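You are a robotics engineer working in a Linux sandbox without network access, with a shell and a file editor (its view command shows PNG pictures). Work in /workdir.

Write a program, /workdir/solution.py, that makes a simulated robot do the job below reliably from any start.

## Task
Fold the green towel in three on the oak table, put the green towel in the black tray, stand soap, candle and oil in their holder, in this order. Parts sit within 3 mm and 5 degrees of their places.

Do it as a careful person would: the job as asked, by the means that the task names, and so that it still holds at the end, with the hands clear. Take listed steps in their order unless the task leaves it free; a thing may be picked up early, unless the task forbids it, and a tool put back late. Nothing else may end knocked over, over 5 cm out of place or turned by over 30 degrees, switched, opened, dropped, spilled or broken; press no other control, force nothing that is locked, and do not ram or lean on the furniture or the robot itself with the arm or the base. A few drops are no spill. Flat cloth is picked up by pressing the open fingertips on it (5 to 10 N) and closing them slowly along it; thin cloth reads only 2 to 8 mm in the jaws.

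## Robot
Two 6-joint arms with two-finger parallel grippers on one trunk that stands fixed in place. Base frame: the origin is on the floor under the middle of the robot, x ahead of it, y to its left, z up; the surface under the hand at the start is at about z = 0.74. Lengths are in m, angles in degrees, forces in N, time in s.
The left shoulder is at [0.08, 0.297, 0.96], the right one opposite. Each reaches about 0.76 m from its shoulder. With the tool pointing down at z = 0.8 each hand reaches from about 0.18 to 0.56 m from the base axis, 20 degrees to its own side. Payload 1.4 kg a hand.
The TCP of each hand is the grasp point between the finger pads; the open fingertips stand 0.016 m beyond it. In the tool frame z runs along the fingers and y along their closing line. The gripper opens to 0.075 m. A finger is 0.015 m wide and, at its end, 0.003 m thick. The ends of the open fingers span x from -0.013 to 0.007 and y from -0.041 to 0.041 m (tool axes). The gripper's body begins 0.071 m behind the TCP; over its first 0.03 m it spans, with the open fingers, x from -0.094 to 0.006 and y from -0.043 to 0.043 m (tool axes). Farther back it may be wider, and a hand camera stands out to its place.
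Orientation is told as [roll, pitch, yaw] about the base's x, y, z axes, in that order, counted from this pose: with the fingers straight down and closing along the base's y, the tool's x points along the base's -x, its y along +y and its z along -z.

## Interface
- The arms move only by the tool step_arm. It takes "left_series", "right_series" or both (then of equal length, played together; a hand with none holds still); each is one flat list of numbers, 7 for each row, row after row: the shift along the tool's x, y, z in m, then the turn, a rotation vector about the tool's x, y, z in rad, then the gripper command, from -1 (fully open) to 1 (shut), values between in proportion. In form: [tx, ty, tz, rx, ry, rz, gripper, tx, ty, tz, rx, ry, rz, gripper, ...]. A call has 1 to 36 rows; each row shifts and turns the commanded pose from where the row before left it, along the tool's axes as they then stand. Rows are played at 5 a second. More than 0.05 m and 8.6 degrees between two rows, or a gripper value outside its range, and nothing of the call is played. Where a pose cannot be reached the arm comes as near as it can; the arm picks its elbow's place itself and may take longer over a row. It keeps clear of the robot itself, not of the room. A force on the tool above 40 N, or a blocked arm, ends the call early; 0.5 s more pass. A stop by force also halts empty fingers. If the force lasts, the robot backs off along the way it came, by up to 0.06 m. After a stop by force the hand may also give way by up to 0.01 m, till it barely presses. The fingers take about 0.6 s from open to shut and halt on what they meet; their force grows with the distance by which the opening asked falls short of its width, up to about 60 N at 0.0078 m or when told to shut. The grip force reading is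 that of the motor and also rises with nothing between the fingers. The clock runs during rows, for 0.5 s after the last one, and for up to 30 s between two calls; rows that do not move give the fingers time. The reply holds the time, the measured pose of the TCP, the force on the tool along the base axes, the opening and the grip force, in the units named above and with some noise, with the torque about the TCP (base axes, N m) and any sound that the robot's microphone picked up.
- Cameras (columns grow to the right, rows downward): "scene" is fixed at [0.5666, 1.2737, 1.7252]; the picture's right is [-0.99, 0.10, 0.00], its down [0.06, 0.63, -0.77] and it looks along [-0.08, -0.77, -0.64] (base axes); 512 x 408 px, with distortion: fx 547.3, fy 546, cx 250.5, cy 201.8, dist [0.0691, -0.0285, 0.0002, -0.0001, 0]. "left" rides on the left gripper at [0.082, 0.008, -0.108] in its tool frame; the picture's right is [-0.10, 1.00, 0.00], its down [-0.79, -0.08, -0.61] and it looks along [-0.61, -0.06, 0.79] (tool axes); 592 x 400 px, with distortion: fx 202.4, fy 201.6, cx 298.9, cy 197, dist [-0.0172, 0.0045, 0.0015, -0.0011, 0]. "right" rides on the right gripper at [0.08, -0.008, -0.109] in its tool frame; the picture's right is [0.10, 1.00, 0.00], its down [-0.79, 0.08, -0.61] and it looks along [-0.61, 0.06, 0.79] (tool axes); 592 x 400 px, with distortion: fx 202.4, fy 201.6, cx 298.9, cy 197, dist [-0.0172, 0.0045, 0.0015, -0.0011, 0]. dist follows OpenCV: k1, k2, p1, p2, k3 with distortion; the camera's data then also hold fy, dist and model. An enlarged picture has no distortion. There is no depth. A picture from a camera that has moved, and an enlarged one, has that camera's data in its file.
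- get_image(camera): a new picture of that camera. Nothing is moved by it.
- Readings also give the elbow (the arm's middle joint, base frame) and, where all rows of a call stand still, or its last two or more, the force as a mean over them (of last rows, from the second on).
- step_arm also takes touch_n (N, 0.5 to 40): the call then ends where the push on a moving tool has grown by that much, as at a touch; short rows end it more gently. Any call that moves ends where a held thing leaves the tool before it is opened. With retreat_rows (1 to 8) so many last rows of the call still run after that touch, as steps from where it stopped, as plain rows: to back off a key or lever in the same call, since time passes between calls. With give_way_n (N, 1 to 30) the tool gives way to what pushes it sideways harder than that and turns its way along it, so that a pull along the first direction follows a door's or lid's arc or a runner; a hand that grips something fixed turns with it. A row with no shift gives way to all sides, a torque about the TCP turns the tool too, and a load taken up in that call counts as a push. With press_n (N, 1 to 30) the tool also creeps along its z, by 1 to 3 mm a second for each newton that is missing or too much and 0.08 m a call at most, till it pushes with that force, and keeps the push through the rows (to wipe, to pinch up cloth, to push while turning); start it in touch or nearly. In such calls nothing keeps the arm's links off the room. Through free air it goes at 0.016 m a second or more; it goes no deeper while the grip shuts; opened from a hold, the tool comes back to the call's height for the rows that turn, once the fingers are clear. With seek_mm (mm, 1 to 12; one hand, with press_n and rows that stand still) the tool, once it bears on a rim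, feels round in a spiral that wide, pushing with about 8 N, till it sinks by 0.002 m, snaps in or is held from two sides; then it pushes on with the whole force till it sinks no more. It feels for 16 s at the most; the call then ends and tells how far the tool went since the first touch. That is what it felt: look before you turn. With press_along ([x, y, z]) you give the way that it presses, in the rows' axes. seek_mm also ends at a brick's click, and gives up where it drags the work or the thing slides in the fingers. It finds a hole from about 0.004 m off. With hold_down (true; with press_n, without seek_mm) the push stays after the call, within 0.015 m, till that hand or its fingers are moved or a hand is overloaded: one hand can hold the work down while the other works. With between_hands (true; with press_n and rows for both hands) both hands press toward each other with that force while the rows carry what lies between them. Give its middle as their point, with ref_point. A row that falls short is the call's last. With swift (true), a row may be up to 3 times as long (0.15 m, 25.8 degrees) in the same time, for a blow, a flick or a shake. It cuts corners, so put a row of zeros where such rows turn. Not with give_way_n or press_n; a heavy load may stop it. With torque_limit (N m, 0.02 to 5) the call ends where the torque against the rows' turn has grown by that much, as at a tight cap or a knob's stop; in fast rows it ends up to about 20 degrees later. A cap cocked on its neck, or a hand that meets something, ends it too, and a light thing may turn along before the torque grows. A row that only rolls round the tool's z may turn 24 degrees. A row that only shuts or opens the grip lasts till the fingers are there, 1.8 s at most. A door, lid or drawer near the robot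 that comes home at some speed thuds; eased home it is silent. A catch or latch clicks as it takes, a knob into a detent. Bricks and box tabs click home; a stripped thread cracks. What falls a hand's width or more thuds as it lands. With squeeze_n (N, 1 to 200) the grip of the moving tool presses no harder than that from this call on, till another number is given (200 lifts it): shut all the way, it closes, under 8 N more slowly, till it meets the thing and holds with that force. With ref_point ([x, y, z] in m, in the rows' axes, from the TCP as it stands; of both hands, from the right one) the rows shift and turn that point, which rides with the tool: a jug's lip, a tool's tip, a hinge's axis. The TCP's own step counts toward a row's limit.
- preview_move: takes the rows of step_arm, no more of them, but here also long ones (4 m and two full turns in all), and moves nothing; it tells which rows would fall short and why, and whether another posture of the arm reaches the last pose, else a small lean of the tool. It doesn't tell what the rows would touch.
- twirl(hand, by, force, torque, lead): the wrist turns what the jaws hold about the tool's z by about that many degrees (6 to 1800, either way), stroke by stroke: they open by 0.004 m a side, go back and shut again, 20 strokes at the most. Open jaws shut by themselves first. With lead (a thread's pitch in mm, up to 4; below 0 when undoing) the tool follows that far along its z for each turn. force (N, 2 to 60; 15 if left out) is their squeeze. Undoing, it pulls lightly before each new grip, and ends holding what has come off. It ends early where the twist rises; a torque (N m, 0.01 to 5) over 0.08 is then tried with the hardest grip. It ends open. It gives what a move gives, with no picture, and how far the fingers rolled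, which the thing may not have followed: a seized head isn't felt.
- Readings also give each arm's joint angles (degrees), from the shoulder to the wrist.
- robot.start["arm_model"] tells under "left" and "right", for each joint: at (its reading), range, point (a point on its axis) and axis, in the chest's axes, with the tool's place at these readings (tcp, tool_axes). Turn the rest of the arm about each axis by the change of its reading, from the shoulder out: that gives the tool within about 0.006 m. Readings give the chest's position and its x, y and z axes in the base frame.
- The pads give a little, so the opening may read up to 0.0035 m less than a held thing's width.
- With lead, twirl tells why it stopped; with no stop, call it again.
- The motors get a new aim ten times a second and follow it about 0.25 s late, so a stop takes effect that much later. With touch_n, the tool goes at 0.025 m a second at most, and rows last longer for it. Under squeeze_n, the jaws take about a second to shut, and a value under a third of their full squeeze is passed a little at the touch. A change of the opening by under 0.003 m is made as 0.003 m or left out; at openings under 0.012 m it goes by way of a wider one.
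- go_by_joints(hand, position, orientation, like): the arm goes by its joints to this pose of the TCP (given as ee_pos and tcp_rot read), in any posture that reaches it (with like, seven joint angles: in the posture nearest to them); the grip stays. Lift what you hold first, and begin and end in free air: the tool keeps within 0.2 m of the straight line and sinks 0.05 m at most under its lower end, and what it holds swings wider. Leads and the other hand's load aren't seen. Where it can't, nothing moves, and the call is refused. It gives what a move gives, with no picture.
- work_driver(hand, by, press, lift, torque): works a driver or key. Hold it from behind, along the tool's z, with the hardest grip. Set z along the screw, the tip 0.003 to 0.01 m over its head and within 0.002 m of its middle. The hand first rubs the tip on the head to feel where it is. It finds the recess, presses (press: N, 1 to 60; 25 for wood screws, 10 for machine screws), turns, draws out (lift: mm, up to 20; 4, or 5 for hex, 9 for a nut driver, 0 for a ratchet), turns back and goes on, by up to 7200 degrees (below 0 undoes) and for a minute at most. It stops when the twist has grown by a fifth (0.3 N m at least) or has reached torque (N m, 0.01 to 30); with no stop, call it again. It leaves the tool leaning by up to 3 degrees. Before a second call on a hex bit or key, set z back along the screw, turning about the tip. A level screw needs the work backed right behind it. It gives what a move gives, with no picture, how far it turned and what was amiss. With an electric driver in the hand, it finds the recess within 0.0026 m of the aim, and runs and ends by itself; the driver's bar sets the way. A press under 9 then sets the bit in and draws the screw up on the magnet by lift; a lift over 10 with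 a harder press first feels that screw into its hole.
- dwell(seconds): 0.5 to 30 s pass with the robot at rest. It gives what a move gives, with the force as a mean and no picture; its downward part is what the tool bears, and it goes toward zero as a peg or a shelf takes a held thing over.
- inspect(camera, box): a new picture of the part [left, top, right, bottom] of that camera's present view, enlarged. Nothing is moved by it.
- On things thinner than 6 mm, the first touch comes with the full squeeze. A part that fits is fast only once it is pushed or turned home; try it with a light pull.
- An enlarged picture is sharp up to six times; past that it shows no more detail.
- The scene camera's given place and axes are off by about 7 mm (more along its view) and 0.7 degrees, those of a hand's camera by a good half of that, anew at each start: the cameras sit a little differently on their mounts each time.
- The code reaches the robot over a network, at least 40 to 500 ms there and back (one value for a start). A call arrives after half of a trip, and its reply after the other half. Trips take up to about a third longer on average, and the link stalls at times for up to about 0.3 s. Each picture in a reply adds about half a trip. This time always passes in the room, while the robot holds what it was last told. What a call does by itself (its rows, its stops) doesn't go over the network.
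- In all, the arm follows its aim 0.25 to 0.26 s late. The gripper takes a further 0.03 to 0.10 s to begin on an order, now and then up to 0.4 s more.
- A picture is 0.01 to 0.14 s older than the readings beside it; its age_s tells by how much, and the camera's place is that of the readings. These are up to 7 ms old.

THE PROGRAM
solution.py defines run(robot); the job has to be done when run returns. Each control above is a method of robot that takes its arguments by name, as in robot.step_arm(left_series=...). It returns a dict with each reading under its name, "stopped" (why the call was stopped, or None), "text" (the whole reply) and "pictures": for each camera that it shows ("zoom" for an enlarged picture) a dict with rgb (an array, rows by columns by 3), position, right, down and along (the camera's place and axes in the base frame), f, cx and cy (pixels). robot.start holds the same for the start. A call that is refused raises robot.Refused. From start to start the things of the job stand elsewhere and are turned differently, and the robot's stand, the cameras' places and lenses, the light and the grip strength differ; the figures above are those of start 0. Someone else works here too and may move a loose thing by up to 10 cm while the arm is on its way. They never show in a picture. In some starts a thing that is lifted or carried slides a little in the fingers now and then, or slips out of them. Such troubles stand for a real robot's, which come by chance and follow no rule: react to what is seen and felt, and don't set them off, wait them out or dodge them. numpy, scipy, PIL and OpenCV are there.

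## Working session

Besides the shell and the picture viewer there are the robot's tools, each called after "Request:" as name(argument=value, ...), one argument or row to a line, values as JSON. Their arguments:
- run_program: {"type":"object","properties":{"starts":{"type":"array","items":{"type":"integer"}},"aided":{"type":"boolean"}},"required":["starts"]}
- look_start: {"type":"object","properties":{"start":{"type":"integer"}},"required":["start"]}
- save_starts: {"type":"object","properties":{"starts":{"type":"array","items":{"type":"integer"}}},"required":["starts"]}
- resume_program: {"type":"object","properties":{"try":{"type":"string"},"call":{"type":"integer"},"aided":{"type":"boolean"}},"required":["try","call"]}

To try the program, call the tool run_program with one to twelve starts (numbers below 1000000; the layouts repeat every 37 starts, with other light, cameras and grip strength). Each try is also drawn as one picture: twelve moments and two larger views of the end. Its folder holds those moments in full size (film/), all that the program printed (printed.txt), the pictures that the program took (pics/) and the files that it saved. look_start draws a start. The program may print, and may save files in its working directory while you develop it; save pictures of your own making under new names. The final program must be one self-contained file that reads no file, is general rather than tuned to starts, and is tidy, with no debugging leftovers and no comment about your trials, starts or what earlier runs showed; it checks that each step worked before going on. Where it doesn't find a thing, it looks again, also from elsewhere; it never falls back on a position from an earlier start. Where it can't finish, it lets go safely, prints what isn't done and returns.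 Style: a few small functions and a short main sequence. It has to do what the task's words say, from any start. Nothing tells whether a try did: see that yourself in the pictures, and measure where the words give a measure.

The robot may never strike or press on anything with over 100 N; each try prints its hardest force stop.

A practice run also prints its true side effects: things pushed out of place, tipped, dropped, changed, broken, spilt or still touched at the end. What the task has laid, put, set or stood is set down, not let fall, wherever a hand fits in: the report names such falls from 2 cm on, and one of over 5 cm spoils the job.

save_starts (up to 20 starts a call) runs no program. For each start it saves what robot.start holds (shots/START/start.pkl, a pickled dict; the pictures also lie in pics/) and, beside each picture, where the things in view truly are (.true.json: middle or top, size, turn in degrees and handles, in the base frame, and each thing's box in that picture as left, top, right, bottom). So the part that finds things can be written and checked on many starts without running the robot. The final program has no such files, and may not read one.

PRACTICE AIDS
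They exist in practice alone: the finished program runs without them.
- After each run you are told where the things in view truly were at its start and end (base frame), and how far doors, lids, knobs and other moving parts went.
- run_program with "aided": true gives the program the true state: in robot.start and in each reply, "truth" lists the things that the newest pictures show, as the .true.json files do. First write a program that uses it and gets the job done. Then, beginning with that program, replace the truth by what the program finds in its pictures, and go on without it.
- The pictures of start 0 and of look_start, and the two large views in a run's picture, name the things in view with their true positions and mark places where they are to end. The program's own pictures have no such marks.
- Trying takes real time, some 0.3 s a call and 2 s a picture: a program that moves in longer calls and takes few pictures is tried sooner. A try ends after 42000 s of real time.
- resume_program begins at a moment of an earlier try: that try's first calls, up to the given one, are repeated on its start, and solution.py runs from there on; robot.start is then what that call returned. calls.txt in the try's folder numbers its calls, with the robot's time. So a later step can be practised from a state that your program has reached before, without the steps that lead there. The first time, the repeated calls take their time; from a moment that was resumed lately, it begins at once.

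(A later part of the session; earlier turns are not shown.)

Request:
run_program(
  starts=[2012,2013,2014,2015,2016,2017,2018,2019,2020,2021,2022,2023],
)

```text
start 2012: the program ran to its end; ended at 571 s after 314 calls; force stops 0; side effects: none; picture: runs/064_start2012/film.png
truly, at the start (base frame, m): green towel middle [0.451, -0.462, 0.771], its own corners [[0.401, -0.348, 0.745], [0.481, -0.419, 0.743], [0.513, -0.597, 0.743], [0.479, -0.404, 0.752]], 17% lying open; oak table top [0.535, -0.38, 0.74], turned 90.0 degrees; guest tray top [0.488, -0.755, 0.745], turned -101.0 degrees; stone holder middle [0.401, 0.046, 0.755], turned 89.0 degrees; guest soap middle [0.356, -0.156, 0.77], turned -73.0 degrees; votive candle middle [0.472, -0.171, 0.767], turned -62.0 degrees; bath oil middle [0.218, -0.051, 0.782], turned 90.0 degrees; black tray middle [0.488, -0.755, 0.751], turned -101.0 degrees
truly, at the end (base frame, m): green towel middle [0.487, -0.737, 0.756], its own corners [[0.618, -0.803, 0.757], [0.334, -0.795, 0.755], [0.375, -0.649, 0.779], [0.652, -0.731, 0.749]], 34% lying open; oak table top [0.535, -0.38, 0.74], turned 90.0 degrees; guest tray top [0.488, -0.755, 0.745], turned -101.0 degrees; stone holder middle [0.401, 0.046, 0.755], turned 89.0 degrees; guest soap middle [0.366, 0.047, 0.786], turned -91.0 degrees; votive candle middle [0.422, 0.018, 0.783], turned 20.0 degrees; bath oil middle [0.422, 0.08, 0.798], turned 31.0 degrees
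Trouble: the fingers close on something else or on nothing

start 2013: the program ran to its end; ended at 498 s after 298 calls; force stops 0; side effects: none; picture: runs/064_start2013/film.png
truly, at the start (base frame, m): green towel middle [0.486, 0.014, 0.765], its own corners [[0.394, 0.091, 0.747], [0.473, 0.072, 0.743], [0.604, -0.083, 0.746], [0.472, 0.066, 0.748]], 20% lying open; oak table top [0.585, -0.03, 0.74], turned 90.0 degrees; guest tray top [0.517, -0.371, 0.745], turned -89.0 degrees; stone holder middle [0.476, 0.241, 0.755], turned -175.0 degrees; guest soap middle [0.312, 0.435, 0.77], turned 80.0 degrees; votive candle middle [0.431, 0.357, 0.767], turned 164.0 degrees; bath oil middle [0.523, 0.363, 0.782], turned -167.0 degrees
truly, at the end (base frame, m): green towel middle [0.518, -0.359, 0.754], its own corners [[0.666, -0.416, 0.754], [0.369, -0.422, 0.759], [0.394, -0.27, 0.771], [0.688, -0.309, 0.763]], 36% lying open; oak table top [0.585, -0.03, 0.74], turned 90.0 degrees; guest tray top [0.517, -0.371, 0.745], turned -89.0 degrees; stone holder middle [0.476, 0.241, 0.755], turned -175.0 degrees; guest soap middle [0.479, 0.206, 0.786], turned 6.0 degrees; votive candle middle [0.502, 0.264, 0.783], turned -157.0 degrees; bath oil middle [0.44, 0.258, 0.798], turned 123.0 degrees
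Trouble: the fingers close on something else or on nothing

start 2014: the program ran to its end; ended at 2130 s after 1140 calls; force stops 0; side effects: none; picture: runs/064_start2014/film.png
truly, at the start (base frame, m): green towel middle [0.402, -0.013, 0.768], its own corners [[0.291, 0.049, 0.747], [0.392, 0.048, 0.742], [0.529, -0.086, 0.743], [0.395, 0.051, 0.764]], 18% lying open; oak table top [0.485, -0.03, 0.74], turned 90.0 degrees; guest tray top [0.415, -0.427, 0.745], turned -93.0 degrees; stone holder middle [0.621, 0.27, 0.755], turned 11.0 degrees; guest soap middle [0.254, 0.446, 0.77], turned -29.0 degrees; votive candle middle [0.433, 0.455, 0.767], turned -173.0 degrees; bath oil middle [0.279, 0.336, 0.782], turned -2.0 degrees
truly, at the end (base frame, m): green towel middle [0.586, -0.205, 0.749], its own corners [[0.546, -0.454, 0.748], [0.678, -0.444, 0.752], [0.46, -0.042, 0.755], [0.458, 0.024, 0.749]], 58% lying open; oak table top [0.485, -0.03, 0.74], turned 90.0 degrees; guest tray top [0.415, -0.427, 0.745], turned -93.0 degrees; stone holder middle [0.621, 0.27, 0.755], turned 11.0 degrees; guest soap middle [0.254, 0.446, 0.77], turned -29.0 degrees; votive candle middle [0.433, 0.455, 0.767], turned -173.0 degrees; bath oil middle [0.279, 0.336, 0.782], turned -2.0 degrees
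Trouble: the towel's end does not lie down flat
Trouble: the towel's free end does not lie open
Trouble: no second corner of the towel lies open
Trouble: no second corner of the towel lies open
Trouble: no second corner of the towel lies open
Trouble: no second corner of the towel lies open
Trouble: no second corner of the towel lies open
Trouble: no second corner of the towel lies open
Trouble: no second corner of the towel lies open
Trouble: no second corner of the towel lies open
Trouble: no second corner of the towel lies open
Trouble: no second corner of the towel lies open
Not done: fold the towel in three and put it in the tray
Not done: stand the soap in the holder
Not done: stand the candle in the holder
Not done: stand the oil in the holder

start 2015: the program ran to its end; ended at 532 s after 272 calls; force stops 0; side effects: none; picture: runs/064_start2015/film.png
truly, at the start (base frame, m): green towel middle [0.509, -0.192, 0.771], its own corners [[0.441, -0.078, 0.748], [0.54, -0.146, 0.743], [0.574, -0.326, 0.743], [0.541, -0.136, 0.757]], 17% lying open; oak table top [0.585, -0.13, 0.74], turned 90.0 degrees; guest tray top [0.572, -0.509, 0.745], turned -79.0 degrees; stone holder middle [0.49, 0.367, 0.755], turned -29.0 degrees; guest soap middle [0.589, 0.128, 0.77], turned -51.0 degrees; votive candle middle [0.346, 0.417, 0.767], turned -59.0 degrees; bath oil middle [0.381, 0.166, 0.782], turned 119.0 degrees
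truly, at the end (base frame, m): green towel middle [0.581, -0.517, 0.755], its own corners [[0.434, -0.523, 0.767], [0.703, -0.421, 0.753], [0.75, -0.538, 0.748], [0.469, -0.626, 0.767]], 35% lying open; oak table top [0.585, -0.13, 0.74], turned 90.0 degrees; guest tray top [0.572, -0.509, 0.745], turned -79.0 degrees; stone holder middle [0.49, 0.367, 0.755], turned -29.0 degrees; guest soap middle [0.507, 0.398, 0.786], turned -29.0 degrees; votive candle middle [0.455, 0.363, 0.783], turned -59.0 degrees; bath oil middle [0.509, 0.334, 0.798], turned 76.0 degrees

start 2016: the program ran to its end; ended at 478 s after 286 calls; force stops 0; side effects: none; picture: runs/064_start2016/film.png
truly, at the start (base frame, m): green towel middle [0.404, -0.349, 0.767], its own corners [[0.285, -0.282, 0.746], [0.391, -0.284, 0.743], [0.532, -0.421, 0.743], [0.428, -0.317, 0.743]], 20% lying open; oak table top [0.535, -0.33, 0.74], turned 90.0 degrees; guest tray top [0.478, -0.636, 0.745], turned -107.0 degrees; stone holder middle [0.59, -0.019, 0.755], turned 128.0 degrees; guest soap middle [0.365, 0.143, 0.77], turned 18.0 degrees; votive candle middle [0.322, -0.031, 0.767], turned 43.0 degrees; bath oil middle [0.368, 0.052, 0.782], turned 8.0 degrees; black pebble middle [0.36, 0.531, 0.748], turned -93.0 degrees; red pebble middle [0.445, 0.538, 0.749], turned -95.0 degrees; candle cup middle [0.53, 0.53, 0.746], turned 90.0 degrees; grey pebble middle [0.361, 0.674, 0.749], turned -86.0 degrees; candle cup middle [0.53, 0.61, 0.746], turned 90.0 degrees; white pebble middle [0.444, 0.685, 0.748], turned -84.0 degrees; tea light middle [0.605, 0.61, 0.748], turned 90.0 degrees; black tray middle [0.478, -0.636, 0.751], turned -107.0 degrees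; yellow pebble middle [0.53, 0.706, 0.748], turned -88.0 degrees
truly, at the end (base frame, m): green towel middle [0.479, -0.624, 0.755], its own corners [[0.61, -0.716, 0.754], [0.32, -0.647, 0.758], [0.377, -0.505, 0.774], [0.656, -0.606, 0.765]], 36% lying open; oak table top [0.535, -0.33, 0.74], turned 90.0 degrees; guest tray top [0.478, -0.636, 0.745], turned -107.0 degrees; stone holder middle [0.59, -0.019, 0.755], turned 128.0 degrees; guest soap middle [0.563, -0.041, 0.786], turned -52.0 degrees; votive candle middle [0.624, -0.028, 0.783], turned 68.0 degrees; bath oil middle [0.586, 0.019, 0.798], turned 10.0 degrees

start 2017: the program ran to its end; ended at 492 s after 296 calls; force stops 0; side effects: none; picture: runs/064_start2017/film.png
truly, at the start (base frame, m): green towel middle [0.542, 0.024, 0.771], its own corners [[0.433, 0.098, 0.744], [0.535, 0.091, 0.743], [0.67, -0.049, 0.743], [0.543, 0.086, 0.761]], 18% lying open; guest tray top [0.411, -0.373, 0.745], turned -69.0 degrees; stone holder middle [0.498, 0.36, 0.755], turned 26.0 degrees; guest soap middle [0.306, 0.487, 0.77], turned 32.0 degrees; votive candle middle [0.403, 0.526, 0.767], turned 161.0 degrees; bath oil middle [0.297, 0.278, 0.782], turned 68.0 degrees
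truly, at the end (base frame, m): green towel middle [0.408, -0.365, 0.756], its own corners [[0.568, -0.365, 0.754], [0.295, -0.479, 0.76], [0.259, -0.337, 0.766], [0.533, -0.26, 0.754]], 34% lying open; oak table top [0.535, 0.02, 0.74], turned 90.0 degrees; stone holder middle [0.498, 0.36, 0.755], turned 26.0 degrees; guest soap middle [0.483, 0.392, 0.786], turned 25.0 degrees; votive candle middle [0.482, 0.33, 0.783], turned -163.0 degrees; bath oil middle [0.537, 0.356, 0.798], turned 62.0 degrees
Trouble: the fingers close on something else or on nothing
Trouble: a move was stopped: stopped in row 5 (left hand): the held thing left the tool; the commanded pose is now the measured one

start 2018: the program ran to its end; ended at 534 s after 276 calls; force stops 0; side effects: none; picture: runs/064_start2018/film.png
truly, at the start (base frame, m): green towel middle [0.535, -0.011, 0.767], its own corners [[0.423, 0.062, 0.757], [0.543, 0.038, 0.743], [0.638, -0.113, 0.743], [0.548, 0.044, 0.743]], 20% lying open; oak table top [0.585, -0.03, 0.74], turned 90.0 degrees; guest tray top [0.482, -0.352, 0.745], turned -103.0 degrees; stone holder middle [0.589, 0.181, 0.755], turned 109.0 degrees; guest soap middle [0.285, 0.407, 0.77], turned -149.0 degrees; votive candle middle [0.361, 0.151, 0.767], turned 83.0 degrees; bath oil middle [0.451, 0.228, 0.782], turned -89.0 degrees; black tray middle [0.482, -0.352, 0.751], turned -103.0 degrees
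truly, at the end (base frame, m): green towel middle [0.478, -0.354, 0.756], its own corners [[0.355, -0.266, 0.756], [0.638, -0.339, 0.753], [0.629, -0.448, 0.75], [0.34, -0.416, 0.769]], 35% lying open; oak table top [0.585, -0.03, 0.74], turned 90.0 degrees; guest tray top [0.482, -0.352, 0.745], turned -103.0 degrees; stone holder middle [0.59, 0.181, 0.755], turned 109.0 degrees; guest soap middle [0.555, 0.17, 0.786], turned -72.0 degrees; votive candle middle [0.618, 0.161, 0.783], turned 105.0 degrees; bath oil middle [0.599, 0.219, 0.798], turned -111.0 degrees

start 2019: the program ran to its end; ended at 569 s after 341 calls; force stops 0; side effects: none; picture: runs/064_start2019/film.png
truly, at the start (base frame, m): green towel middle [0.503, 0.191, 0.768], its own corners [[0.401, 0.265, 0.745], [0.505, 0.252, 0.743], [0.629, 0.117, 0.743], [0.541, 0.252, 0.743]], 19% lying open; guest tray top [0.505, -0.233, 0.745], turned -103.0 degrees; stone holder middle [0.589, 0.544, 0.755], turned 175.0 degrees; guest soap middle [0.372, 0.333, 0.77], turned 121.0 degrees; votive candle middle [0.46, 0.564, 0.767], turned -11.0 degrees; bath oil middle [0.317, 0.602, 0.782], turned 137.0 degrees; black tray middle [0.505, -0.233, 0.751], turned -103.0 degrees
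truly, at the end (base frame, m): green towel middle [0.508, -0.229, 0.754], its own corners [[0.387, -0.133, 0.756], [0.668, -0.217, 0.748], [0.65, -0.337, 0.752], [0.362, -0.291, 0.759]], 37% lying open; oak table top [0.585, 0.17, 0.74], turned 90.0 degrees; guest tray top [0.505, -0.233, 0.745], turned -103.0 degrees; stone holder middle [0.589, 0.544, 0.755], turned 175.0 degrees; guest soap middle [0.586, 0.508, 0.786], turned 174.0 degrees; votive candle middle [0.619, 0.562, 0.783], turned 10.0 degrees; bath oil middle [0.558, 0.568, 0.798], turned 129.0 degrees
Trouble: a move was stopped: stopped in row 4 (left hand): the held thing left the tool; the commanded pose is now the measured one
Trouble: the candle has slid in the fingers

start 2020: the program ran to its end; ended at 521 s after 275 calls; force stops 0; side effects: none; picture: runs/064_start2020/film.png
truly, at the start (base frame, m): green towel middle [0.53, -0.266, 0.769], its own corners [[0.424, -0.198, 0.745], [0.516, -0.21, 0.743], [0.641, -0.357, 0.745], [0.522, -0.209, 0.743]], 20% lying open; oak table top [0.585, -0.23, 0.74], turned 90.0 degrees; guest tray top [0.541, -0.504, 0.745], turned -101.0 degrees; stone holder middle [0.58, 0.238, 0.755], turned -51.0 degrees; guest soap middle [0.315, 0.177, 0.77], turned 5.0 degrees; votive candle middle [0.385, 0.124, 0.767], turned -1.0 degrees; bath oil middle [0.49, 0.075, 0.782], turned -47.0 degrees; black tray middle [0.541, -0.504, 0.751], turned -101.0 degrees
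truly, at the end (base frame, m): green towel middle [0.551, -0.493, 0.754], its own corners [[0.685, -0.586, 0.754], [0.393, -0.53, 0.761], [0.442, -0.387, 0.771], [0.727, -0.469, 0.765]], 36% lying open; oak table top [0.585, -0.23, 0.74], turned 90.0 degrees; guest tray top [0.541, -0.504, 0.745], turned -101.0 degrees; stone holder middle [0.58, 0.238, 0.755], turned -51.0 degrees; guest soap middle [0.608, 0.261, 0.786], turned -51.0 degrees; votive candle middle [0.546, 0.247, 0.783], turned 0.0 degrees; bath oil middle [0.585, 0.199, 0.798], turned 76.0 degrees

start 2021: the program ran to its end; ended at 2464 s after 1174 calls; force stops 0; side effects: none; picture: runs/064_start2021/film.png
truly, at the start (base frame, m): green towel middle [0.461, -0.379, 0.766], its own corners [[0.346, -0.324, 0.747], [0.449, -0.325, 0.743], [0.585, -0.444, 0.744], [0.461, -0.332, 0.743]], 21% lying open; oak table top [0.485, -0.33, 0.74], turned 90.0 degrees; guest tray top [0.418, -0.668, 0.745], turned -106.0 degrees; stone holder middle [0.507, -0.05, 0.755], turned -3.0 degrees; guest soap middle [0.316, 0.039, 0.77], turned 68.0 degrees; votive candle middle [0.264, -0.177, 0.767], turned 121.0 degrees; bath oil middle [0.334, -0.046, 0.782], turned 57.0 degrees; black pebble middle [0.309, 0.531, 0.748], turned -93.0 degrees; red pebble middle [0.395, 0.538, 0.749], turned -95.0 degrees; candle cup middle [0.48, 0.53, 0.746], turned 90.0 degrees; candle cup middle [0.48, 0.61, 0.746], turned 90.0 degrees; grey pebble middle [0.31, 0.674, 0.749], turned -86.0 degrees; white pebble middle [0.394, 0.685, 0.748], turned -84.0 degrees; tea light middle [0.555, 0.61, 0.748], turned 90.0 degrees; black tray middle [0.418, -0.668, 0.751], turned -106.0 degrees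; yellow pebble middle [0.48, 0.706, 0.748], turned -88.0 degrees
truly, at the end (base frame, m): green towel middle [0.499, -0.245, 0.752], its own corners [[0.265, -0.326, 0.748], [0.348, -0.201, 0.743], [0.571, -0.147, 0.75], [0.561, -0.372, 0.765]], 47% lying open; oak table top [0.485, -0.33, 0.74], turned 90.0 degrees; guest tray top [0.418, -0.668, 0.745], turned -106.0 degrees; stone holder middle [0.507, -0.05, 0.755], turned -3.0 degrees; guest soap middle [0.401, 0.078, 0.77], turned 146.0 degrees; votive candle middle [0.281, 0.078, 0.767], turned 137.0 degrees; bath oil middle [0.432, 0.169, 0.782], turned 61.0 degrees; black pebble middle [0.309, 0.531, 0.748], turned -93.0 degrees; grey pebble middle [0.31, 0.674, 0.749], turned -86.0 degrees
Trouble: no corner of the towel is within reach
Trouble: the towel's edge is out of reach
Trouble: a corner of the towel is out of reach
Trouble: the towel's free end does not lie open
Trouble: no second corner of the towel lies open
Trouble: no second corner of the towel lies open
Trouble: no second corner of the towel lies open
Trouble: the towel's free end does not lie open
Trouble: no second corner of the towel lies open
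Trouble: the towel's edge is out of reach
Trouble: no second corner of the towel lies open
Trouble: the towel's free end does not lie open
Not done: fold the towel in three and put it in the tray
Not done: stand the soap in the holder
Not done: stand the candle in the holder
Not done: stand the oil in the holder

start 2022: the program ran to its end; ended at 544 s after 346 calls; force stops 0; side effects: none; picture: runs/064_start2022/film.png
truly, at the start (base frame, m): green towel middle [0.46, 0.047, 0.766], its own corners [[0.345, 0.109, 0.748], [0.44, 0.112, 0.743], [0.586, -0.03, 0.743], [0.456, 0.113, 0.747]], 20% lying open; oak table top [0.485, 0.07, 0.74], turned 90.0 degrees; guest tray top [0.352, -0.344, 0.745], turned -95.0 degrees; stone holder middle [0.45, 0.545, 0.755], turned 66.0 degrees; guest soap middle [0.367, 0.377, 0.77], turned -162.0 degrees; votive candle middle [0.289, 0.521, 0.767], turned 123.0 degrees; bath oil middle [0.2, 0.476, 0.782], turned 176.0 degrees
truly, at the end (base frame, m): green towel middle [0.46, 0.047, 0.766], its own corners [[0.345, 0.109, 0.748], [0.44, 0.112, 0.743], [0.586, -0.03, 0.743], [0.456, 0.113, 0.747]], 20% lying open; guest tray top [0.352, -0.344, 0.745], turned -95.0 degrees; stone holder middle [0.45, 0.545, 0.755], turned 66.0 degrees; guest soap middle [0.367, 0.377, 0.77], turned -162.0 degrees; votive candle middle [0.289, 0.521, 0.767], turned 123.0 degrees; bath oil middle [0.2, 0.476, 0.782], turned 176.0 degrees
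Trouble: the cameras' views do not agree
Trouble: the cameras' views do not agree
Trouble: the cameras' views do not agree
Not done: find the things
Not done: make room for the towel
Not done: fold the towel in three and put it in the tray
Not done: stand the soap in the holder
Not done: stand the candle in the holder
Not done: stand the oil in the holder

start 2023: the program ran to its end; ended at 800 s after 421 calls; force stops 0; side effects: none; picture: runs/064_start2023/film.png
truly, at the start (base frame, m): green towel middle [0.556, -0.229, 0.77], its own corners [[0.508, -0.111, 0.745], [0.586, -0.183, 0.743], [0.615, -0.359, 0.743], [0.601, -0.186, 0.743]], 18% lying open; oak table top [0.585, -0.23, 0.74], turned 90.0 degrees; guest tray top [0.46, -0.55, 0.745], turned -106.0 degrees; stone holder middle [0.65, 0.079, 0.755], turned -125.0 degrees; guest soap middle [0.316, 0.167, 0.77], turned -110.0 degrees; votive candle middle [0.46, 0.071, 0.767], turned 149.0 degrees; bath oil middle [0.46, 0.278, 0.782], turned 73.0 degrees; black pebble middle [0.41, 0.631, 0.748], turned -93.0 degrees; red pebble middle [0.495, 0.638, 0.749], turned -95.0 degrees; black tray middle [0.46, -0.55, 0.751], turned -106.0 degrees; grey pebble middle [0.411, 0.774, 0.749], turned -86.0 degrees
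truly, at the end (base frame, m): green towel middle [0.456, -0.538, 0.755], its own corners [[0.299, -0.567, 0.761], [0.582, -0.636, 0.748], [0.634, -0.514, 0.75], [0.353, -0.419, 0.769]], 37% lying open; oak table top [0.585, -0.23, 0.74], turned 90.0 degrees; guest tray top [0.459, -0.55, 0.745], turned -106.0 degrees; stone holder middle [0.616, 0.097, 0.755], turned -139.0 degrees; guest soap middle [0.64, 0.071, 0.786], turned -139.0 degrees; votive candle middle [0.624, 0.131, 0.783], turned -107.0 degrees; bath oil middle [0.578, 0.091, 0.798], turned 57.0 degrees
Trouble: no second corner of the towel lies open
Trouble: a move was stopped: stopped in row 5 (right hand): the held thing left the tool; the commanded pose is now the measured one
```

```bash
cd /workdir; cp solution.py solution_064.py; rm -rf dev_064; mkdir dev_064; cp dev/*.py dev/*.sh dev_064/; cat dev/dbg.py | cut -c1-220 | sed -n '1,23p;44,139p;170,260p'; ls dev
```

```text
# ---- development harness (not part of the final program)
import sys, time, pickle, traceback, os
np.set_printoptions(precision=3, suppress=True, linewidth=220)
NAMES={'table':'oak table','tray':'black tray','holder':'stone holder','soap':'guest soap','candle':'votive candle','oil':'bath oil','towel':'green towel'}
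class Spy:
    def __init__(s, robot):
        s.r, s.start, s.Refused, s.n, s.truth, s.t0 = robot, robot.start, robot.Refused, 0, {}, time.time()
        s.note(robot.start)
    def note(s, r):
        for t in r.get('truth', []) or []: s.truth[t['name']] = t
    def __getattr__(s, name):
        def call(**kw):
            t = time.time(); r = getattr(s.r, name)(**kw); s.n += 1; s.note(r)
            if 'time' in r and 'left_ee_pos' in r:
                arms = [a for a in ('left', 'right') if a + '_series' in kw]
                extra = [l for l in r['text'].split('\n') if 'short' in l or not l.startswith(('left', 'right', 'chest', 'time', 'stopped'))]
                print('  #%d t=%.0f/%.0f' % (s.n, r['time'], time.time() - s.t0), *['%s%d %s w%.1f F%s' % (a[0].upper(), len(kw[a + '_series']) // 7, np.array(r[a + '_ee_pos']), 1000 * r[a + '_grip_width'], np.round(r[a 
                      {k: v for k, v in kw.items() if 'series' not in k} or '', (r['stopped'] or '')[:110], extra or '', [r[a + '_joint angles'] for a in arms] if 'force on' in (r['stopped'] or '') or 'blocked' in (r['st
            return r
        return call
def log(*a): print(' '.join(map(str, a)).replace('np.float64', '').replace('array', ''))
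def truth(cell, name):
    return cell.robot.truth.get(NAMES[name])
def mine(cell, p):
    """True points in the calibrated frame."""
    return apply(upright(0, cell.scene.errors[6]), p) + getattr(cell, 'extra', {}).get('gauge', 0)
def report_things(cell):
    cell.extra['gauge'] = 0
    cell.extra['gauge'] = at(np.mean([cell.things[n].T[:3, 3] - mine(cell, truth(cell, n)['centre']) for n in ('soap', 'candle')], 0), 0)
    for n, t in cell.things.items():
        k = truth(cell, n) or (cell.robot.truth.get('guest tray') if n == 'tray' else None)
        if k and t.T is not None:
            print('   ', n, ((t.T[:2, 3] - mine(cell, k.get('centre', k.get('top')))[:2]) * 1000).round(1),
                  round(wrap(np.degrees(azimuth(t.T[:3, 0]) - cell.scene.errors[6]) - k['yaw'] - (90 if n in ('table', 'tray') else 0), 360 if n == 'holder' else 180), 1))
def img8(v): return np.ascontiguousarray((np.clip(v.rgb if hasattr(v, 'rgb') else v, 0, 1) * 255).astype(np.uint8))
SHOT = [0]
def shot(im, tag):
    SHOT[0] += 1; cv2.imwrite('dbg_%02d_%s.png' % (SHOT[0], tag), (im if getattr(im, 'dtype', 0) == np.uint8 else img8(im))[..., ::-1])
def run(robot):
    sys.stdout = open('log.txt', 'w', buffering=1)
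    try: experiment(Spy(robot))
    except Exception: traceback.print_exc(file=sys.stdout); print('EXC', file=sys.stderr)
def corners(cell, tag=None, c=None, size=0.36):
    v = cell.scene.look()
    t = truth(cell, 'towel')
    k = mine(cell, np.array(t['own_corners'])) if t else np.zeros((0, 3))
    if tag:
        m = np.array(c)
        z = cell.scene.zoom(v, [m + d for d in ring(size, 0, count=8) * 0.8] + [m + [0, 0, 0.1]]); im = img8(z)
        for i, p in enumerate(z.pixels(k)): cv2.putText(im, str(i), tuple(np.clip(p, -999, 999).astype(int)), 0, 0.5, (255, 0, 0), 1)
        shot(im, tag)
    return k
def handshot(arm, tag):
    shot(img8(arm.look())[:300, 100:490].copy(), tag)
def show_plan(cell, plan, tag, marks=()):
    """Top view: robot at the bottom, its left on the left."""
    im = np.zeros((*plan.grid.shape[:2], 3), np.uint8)
    for v in plan.views:
        px = v.pixels(plan.grid); ok = v.shows(px, 1) & (sample(hidden_by_robot(cell, v), px) < 0.5); im[ok] = img8(sample(v.rgb, px))[ok]
    cv2.drawContours(im, cv2.findContours(plan.mask.astype(np.uint8), cv2.RETR_LIST, cv2.CHAIN_APPROX_NONE)[0], -1, (0, 0, 255), 1)
    px = lambda p: tuple(int(round(a)) for a in plan.cell_of(p))
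    for tip in plan.tips: cv2.line(im, px(tip.point), px(tip.point + 0.03 * tip.inward), (0, 255, 255), 1)
    for p in marks: cv2.circle(im, px(p), 7, (255, 255, 255), 1)
    t = truth(cell, 'towel')
    if t:
        for i, p in enumerate(mine(cell, np.array(t['own_corners']))): cv2.circle(im, px(p), 2, (255, 0, 0) if p[2] < 0.76 else (255, 0, 255), -1)
    im = np.ascontiguousarray(im.transpose(1, 0, 2)[::-1, ::-1])
    shot(im, tag)
    if tag in ('heap', 'trail', 'flaps', 'close'):
        with open('plans.pkl', 'ab') as f: pickle.dump(dict(tag=tag, n=SHOT[0], mid=plan.grid.mean((0, 1)), masks=np.packbits([plan.mask, plan.cream, plan.unseen, plan.wood], axis=-1), loop=plan.loop, marks=marks, hands=
def true_pose(cell, thing):
    k = truth(cell, thing.name)
    if k and 'gauge' in cell.extra: return upright(mine(cell, k.get('centre', k.get('top'))), rad(k.get('yaw', 0)) + cell.scene.errors[6])
def true_error(cell, thing):
    T = true_pose(cell, thing)
    if T is not None: return np.r_[1000 * (thing.middle - T[:3, 3]), wrap(np.degrees(azimuth(thing.T[:3, 0]) - azimuth(T[:3, 0])), 180) * (thing.name in ('soap', 'holder'))].round(1)
def true_in_holder(cell, item):
    H, T = true_pose(cell, cell.holder), true_pose(cell, item)
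    if T is not None:
        R = inverse(H) @ T; return item.name, (1000 * (R[:2, 3] - SEATS[item.name])).round(1), round(T[2, 3] - item.size[2] / 2 - TABLE, 4), round(wrap(np.degrees(azimuth(R[:3, 0])), 180), 1)
def show_fit(view, things, tag):
    im = img8(view); im[view.hidden] //= 2
    for t in things:
        loops = [t.outline(view)] + ([rectangle(s, PLATE + h, SEATS[n]) if not r else ring(r, PLATE + h, SEATS[n]) for n, (s, r, h) in RIMS.items()] if t.name == 'holder' else [])
        for l in loops: cv2.polylines(im, [(np.clip(view.pixels(apply(t.T, l)), -1e4, 1e4) * 16).round().astype(np.int32)], True, (0, 255, 255), 1, cv2.LINE_AA, 4)
    shot(im, tag)
def in_tray(cell):
    t = truth(cell, 'towel')
    if not t: return ''
    F = true_pose(cell, cell.tray); F = F if F is not None else cell.tray.T @ upright(0, np.pi / 2)
    return (1000 * apply(inverse(F), mine(cell, t['centre']))[:2]).round()
def attempt(f, *a):
    try: return f(*a) or True
    except Failed as e: print('FAILED', f.__name__, e, [x.name for x in traceback.extract_tb(e.__traceback__)][1:])
def grips(cell):
    if 'truth' not in cell.robot.start: return ''
    k = corners(cell); out = []
    for a in filter(holds_cloth, cell.arms):
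        d = np.linalg.norm(k - a.tip, axis=1); out.append('%s:c%d@%d' % (a.name[0], d.argmin(), 1000 * d.min()))
    return ' '.join(out)
def pack_truth(cell):
    t = truth(cell, 'towel')
    if not t: return ''
    k = mine(cell, np.array(t['own_corners'])); lo = k[np.argsort(k[:, 2])[:2]]; e = lo[0] - lo[1]; F = upright(at(lo.mean(0), TABLE), azimuth(e))
    k = apply(inverse(F), k[np.argsort(k[:, 2])]); k[:, 1] = abs(k[:, 1])
    return (1000 * k).round().astype(int).tolist(), t['lies_open'], t['top_z']
def dump(cell, tag, view, thing):
    with open('views.pkl', 'ab') as f:
        pickle.dump(dict(tag=tag, name=thing.name, jpg=cv2.imencode('.jpg', img8(view), [1, 97, cv2.IMWRITE_JPEG_SAMPLING_FACTOR, cv2.IMWRITE_JPEG_SAMPLING_FACTOR_444])[1], T=view.T, f=view.f, c=view.c, hidden=np.packbit
def in_lane(cell):
    if 'truth' not in cell.robot.start: return ''
    k = apply(inverse(cell.lane), corners(cell)); k = k[np.argsort(k[:, 2])]
    k = np.vstack([p[np.argsort(-p[:, 1])] for p in (k[:2], k[2:])])
    return (1000 * k).round().astype(int).tolist()
def start_number(robot):
    p = np.array(robot.start['pictures']['scene']['position'])
    return min(map(int, os.listdir('/workdir/shots')), key=lambda n: norm(p - pickle.load(open('/workdir/shots/%d/start.pkl' % n, 'rb'))['pictures']['scene']['position']))
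        r = cell.robot.step_arm(left_series=[*(L.read[:3, :3].T @ d * 0.004), 0, 0, 0, 1] + [0, 0, 0, 0, 0, 0, 1], right_series=[*(R.read[:3, :3].T @ d * -0.004), 0, 0, 0, 1] + [0, 0, 0, 0, 0, 0, 1])
        L.take(r); R.take(r); pulls.append((np.array(r['right_ft_force']) - r['left_ft_force']) @ d / 2)
        out.append('%.3f:%.1f' % (norm(L.tip - R.tip), pulls[-1]))
        if pulls[-1] > min(pulls) + 3.5: break
    print('tauten', *out)
    return norm(L.tip - R.tip)
def corner_error(cell, p):
    t = truth(cell, 'towel')
    if not t: return ''
    k = mine(cell, np.array(t['own_corners'])); return (1000 * (p - k[np.linalg.norm(k - p, axis=1).argmin()])).round().astype(int)
base.py
build.sh
calib_data.py
calib_fit.py
dbg.py
e1.py
ed.py
ends.py
exp.py
final.sh
grid.py
hangs.py
lay.py
lg.sh
msheet.py
off.py
p0_core.py
p1_arm.py
p2_things.py
p3_calib.py
p4_cell.py
p5_towel.py
p6_lane.py
p7_fold.py
p8_items.py
p9_main.py
pics.py
rows.py
sheet.py
show.py
stats.py
stats2.py
t1.py
t10.py
t11.py
t12.py
t13.py
t14.py
t15.py
t16.py
t17.py
t18.py
t19.py
t2.py
t20.py
t21.py
t22.py
t23.py
t24.py
t25.py
t26.py
t27.py
t28.py
t29.py
t3.py
t30.py
t31.py
t32.py
t33.py
t34.py
t4.py
t40.py
t41.py
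t42.py
t43.py
t44.py
t45.py
t46.py
t47.py
t48.py
t49.py
t5.py
t50.py
t51.py
t52.py
t53.py
t54.py
t6.py
t7.py
t8.py
t9.py
undef.py
x1.py
x10.py
x11.py
x12.py
x13.py
x14.py
x15.py
x16.py
x17.py
x18.py
x19.py
x2.py
x20.py
x21.py
x22.py
x23.py
x24.py
x25.py
x3.py
x4.py
x5.py
x6.py
x7.py
x8.py
x9.py
```

View /workdir/runs/064_start2022/film.png

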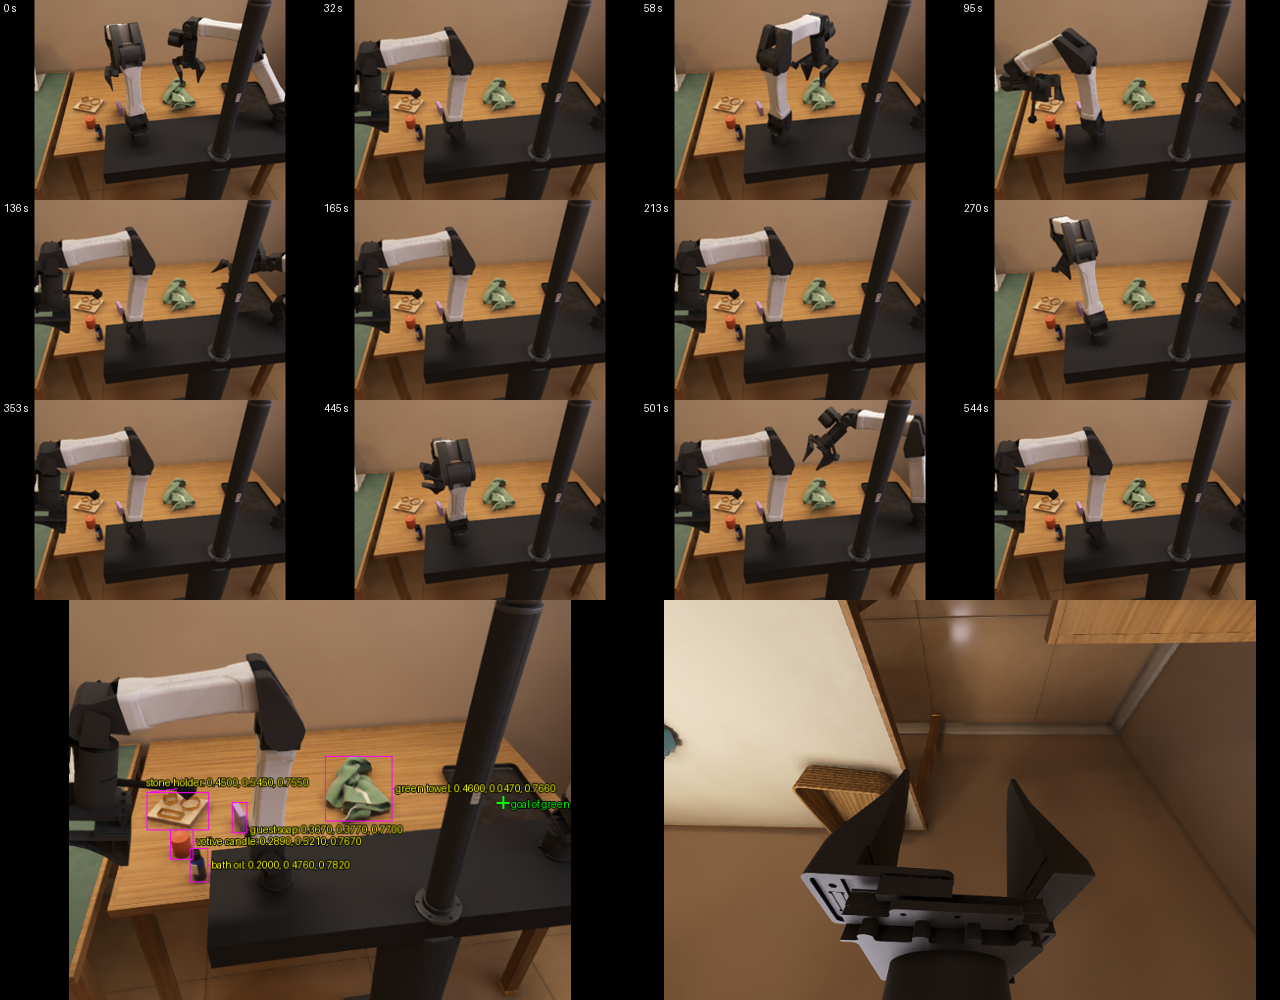

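View /workdir/runs/064_start2014/film.png

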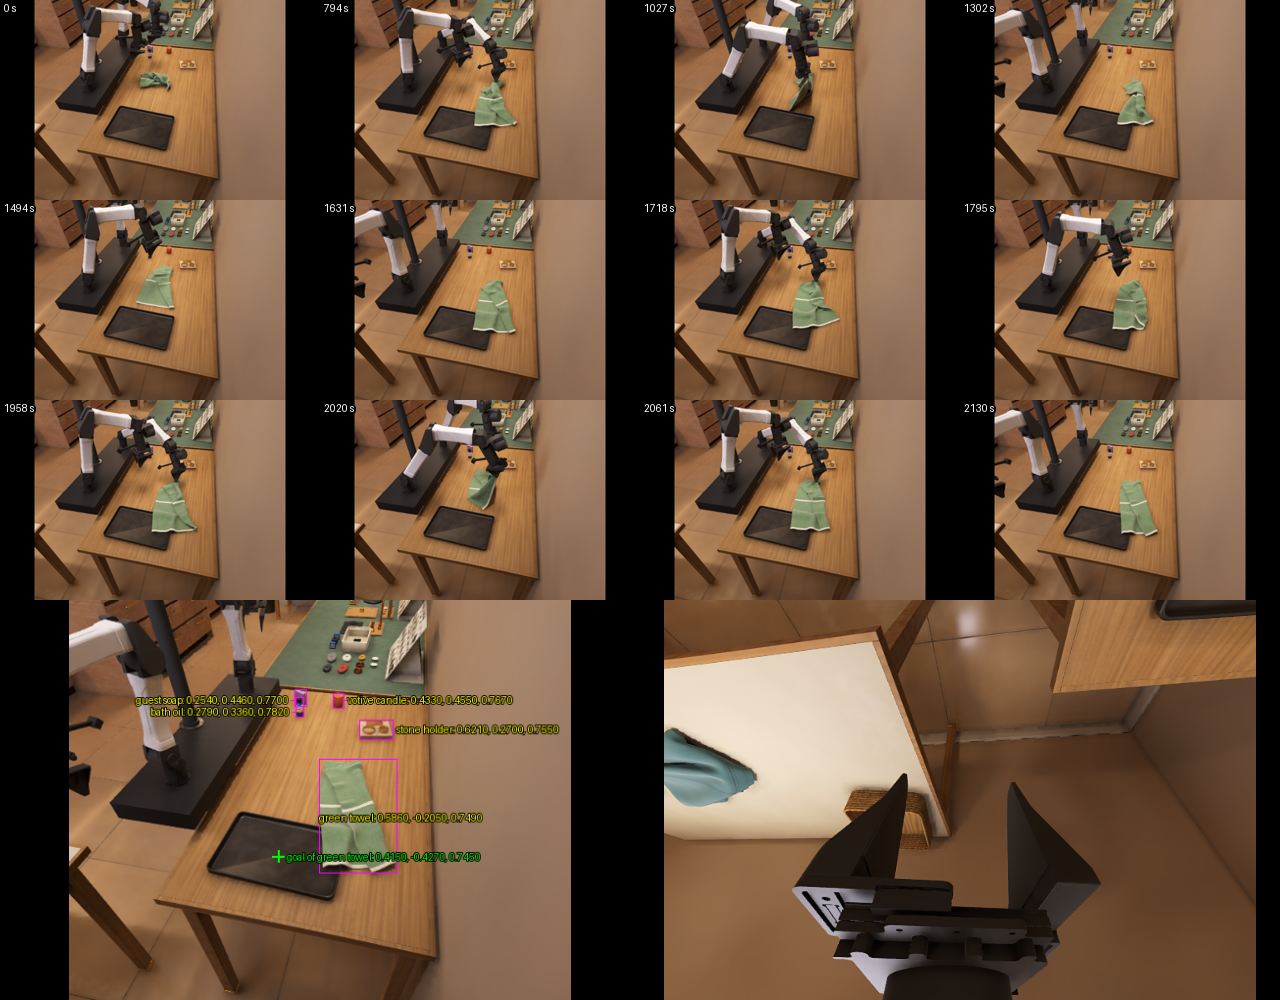

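View /workdir/runs/064_start2021/film.png

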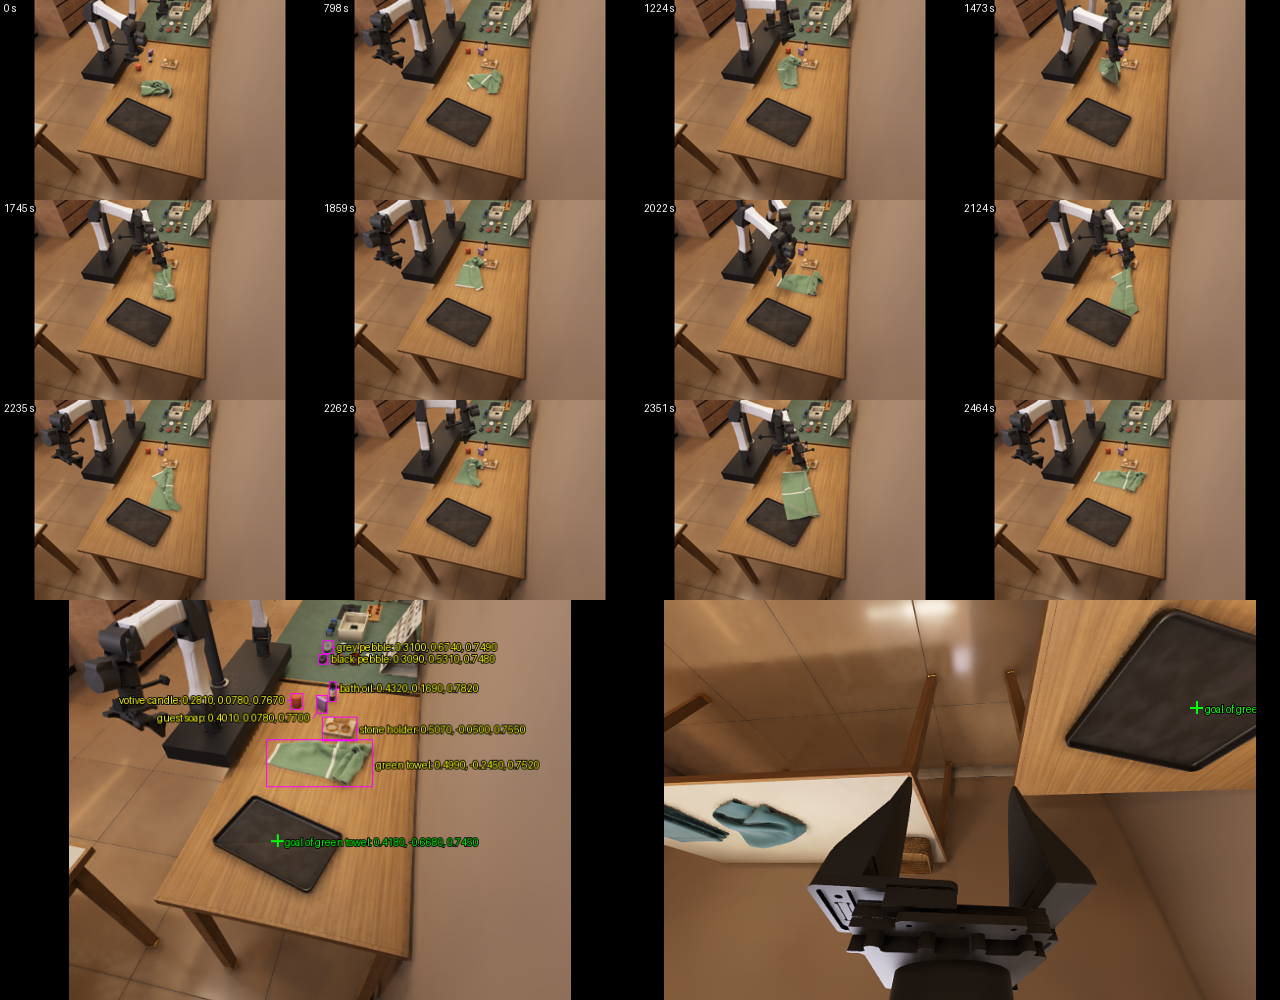

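```bash
cd /workdir; ls runs/064_start2022/pics | grep png | tr '\n' ' ' | cut -c1-1500; echo; head -70 runs/064_start2022/calls.txt | tr '\n' ';'; cat runs/064_start2022/pics/$(ls runs/064_start2022/pics | grep left.json | head -2 | tail -1); nproc; free -g | head -2; cat dev/t52.py; cat dev/t54.py
```

```text
000_left.png 000_right.png 000_scene.png 002_scene.png 003_scene.png 004_zoom.png 005_zoom.png 006_zoom.png 007_zoom.png 008_zoom.png 009_zoom.png 010_zoom.png 011_zoom.png 012_zoom.png 015_left.png 016_zoom.png 019_zoom.png 020_zoom.png 021_zoom.png 023_zoom.png 024_zoom.png 025_zoom.png 026_zoom.png 028_zoom.png 029_zoom.png 033_left.png 035_left.png 038_left.png 041_left.png 044_left.png 045_zoom.png 048_zoom.png 049_zoom.png 050_zoom.png 052_left.png 055_left.png 057_left.png 060_left.png 062_left.png 065_left.png 067_left.png 070_left.png 072_left.png 075_left.png 079_right.png 082_right.png 084_right.png 086_right.png 089_right.png 092_right.png 094_right.png 096_right.png 099_right.png 101_right.png 104_scene.png 105_scene.png 106_zoom.png 107_zoom.png 108_zoom.png 109_zoom.png 110_zoom.png 111_zoom.png 112_zoom.png 113_zoom.png 114_zoom.png 115_zoom.png 116_zoom.png 117_zoom.png 118_zoom.png 119_zoom.png 120_zoom.png 122_zoom.png 123_zoom.png 124_zoom.png 125_zoom.png 127_left.png 128_zoom.png 131_zoom.png 132_zoom.png 133_zoom.png 135_scene.png 136_scene.png 137_zoom.png 138_zoom.png 139_zoom.png 140_zoom.png 141_zoom.png 142_zoom.png 143_zoom.png 144_zoom.png 145_zoom.png 147_right.png 150_right.png 152_right.png 153_zoom.png 155_zoom.png 156_zoom.png 158_zoom.png 159_zoom.png 160_zoom.png 161_zoom.png 162_zoom.png 163_zoom.png 165_zoom.png 166_zoom.png 168_left.png 171_left.png 173_left.png 175_left.png 178_left.png 179_zoom.png 181_zoom.png 182_zoom.png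 183_zoom.p

1 4.9 s step_arm;2 5.1 s get_image;3 5.7 s get_image;4 6.2 s inspect;5 6.5 s inspect;6 6.9 s inspect;7 7.5 s inspect;8 7.9 s inspect;9 8.3 s inspect;10 8.8 s inspect;11 9.1 s inspect;12 9.6 s inspect;13 14.2 s step_arm;14 14.4 s get_image;15 14.8 s inspect;16 19.3 s step_arm;17 21.9 s inspect;18 22.5 s inspect;19 25.2 s inspect;20 25.8 s inspect;21 28.5 s inspect;22 29.1 s inspect;23 31.8 s inspect;24 34.4 s inspect;25 37.3 s inspect;26 44.4 s step_arm;27 44.6 s get_image;28 48.6 s step_arm;29 48.8 s get_image;30 53.1 s step_arm;31 53.4 s get_image;32 58.5 s step_arm;33 58.7 s get_image;34 64.5 s step_arm;35 64.7 s get_image;36 67.5 s inspect;37 70.9 s step_arm;38 71.1 s inspect;39 71.4 s inspect;40 71.8 s inspect;41 75.3 s step_arm;42 75.5 s get_image;43 78.2 s step_arm;44 78.5 s get_image;45 81.7 s step_arm;46 81.9 s get_image;47 84.3 s step_arm;48 84.6 s get_image;49 87.0 s step_arm;50 87.1 s get_image;51 89.5 s step_arm;52 89.7 s get_image;53 93.0 s step_arm;54 93.2 s get_image;55 95.2 s step_arm;56 95.4 s get_image;57 98.6 s step_arm;58 98.8 s get_image;59 101.4 s step_arm;60 101.6 s get_image;61 108.0 s step_arm;62 112.5 s step_arm;63 112.7 s get_image;64 114.9 s step_arm;65 115.1 s get_image;66 117.8 s step_arm;67 117.9 s get_image;68 120.1 s step_arm;69 120.3 s get_image;70 122.5 s step_arm;{"position": [0.3517, 0.2368, 1.1057], "right": [0.5882, 0.7967, -0.1385], "down": [0.5287, -0.2494, 0.8113], "along": [0.6118, -0.5505, -0.568], "f": 202.4, "cx": 298.9, "cy": 197.0, "fy": 201.6, "dist": [-0.0172, 0.0045, 0.0015, -0.0011, 0], "model": "radial", "age_s": 0.034}2
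               total        used        free      shared  buff/cache   available
Mem:               3           0           3           0           0           3
import glob,re,sys
ab={'a corner of the towel is out of reach':'reach','no second corner':'nocorner','trails behind':'notrail','does not lie flat':'notflat','does not lie open':'notopen',"end does not lie":'endflat','left the tool':'slip','slipped':'slip','folded in three':'notfolded','folded in the tray':'tray','cannot be pinched':'nopinch'}
g=n=g0=n0=0
for p in sorted(glob.glob('/workdir/runs/%s_start*/log.txt'%sys.argv[1].zfill(3))):
    s=open(p).read(); print(p.split('/')[-2][9:], 'Traceback' in s and 'EXC' or '')
    for t in re.split(r'\nTRY ',s)[1:]:
        o=[]
        for l in t.splitlines():
            w=l.split()
            if l.startswith('P '): o.append(w[1]+':'+next((x[2:] for x in w if x.startswith(w[1]+':')),'x'))
            if l.startswith('LONG'): o.append('L%d/%d'%(100*float(w[1]),100*max(map(float,re.findall(r'-?[\d.]+',l[l.index('['):])))))
            if l.startswith('S '): o.append('S'+w[1])
            if l.startswith('FLAP'): o.append('F%d'%(1000*float(w[1])))
            if l.startswith(('TURNED','REPEG','SWAP','AGAIN')): o.append(w[0].lower()+('%d/%d'%(100*float(w[1]),100*float(w[2])) if w[1:] else ''))
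            if l.startswith('GOOD'): o.append('GOOD'); break
            if l.startswith('FAILED'):
                k=next((v for a,v in ab.items() if a in l),l[7:60]); st=re.findall(r"'(\w+)'",l[l.rindex('['):])
                o.append(k.upper()+('@'+'/'.join(st[-3:-1]) if k in('reach','slip','nopinch') or k not in ab.values() else '')); break
        print('   ',' '.join(o))
        if t[0]=='0': n0+=1; g0+='GOOD' in o
        else: n+=1; g+='GOOD' in o
print(g0,n0,g,n)
import sys,numpy as np
# start; towel corners (8 numbers); tray x y turn; holder x y turn; soap x y turn; candle x y; oil x y
def loc(p,f):
    a=np.radians(f[2]); d=np.array(p).reshape(-1,2)-f[:2]; return np.c_[d@[np.cos(a),np.sin(a)],d@[-np.sin(a),np.cos(a)]]
for l in sys.stdin:
    v=np.array(l.split(),float)
    print(int(v[0]),'corners in tray',loc(v[1:9],v[9:12]).round().astype(int).tolist(),'items',loc(np.r_[v[15:17],v[18:22]],v[12:15]).round(1).tolist(),(v[17]-v[14]+90)%180-90)
```

Request:
save_starts(
  starts=[2014,2021,2022],
)

```text
shots/2014: start.pkl, pics/000_scene.true.json, pics/000_right.true.json, pics/000_left.true.json
shots/2021: start.pkl, pics/000_scene.true.json, pics/000_right.true.json, pics/000_left.true.json
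shots/2022: start.pkl, pics/000_scene.true.json, pics/000_right.true.json, pics/000_left.true.json
```

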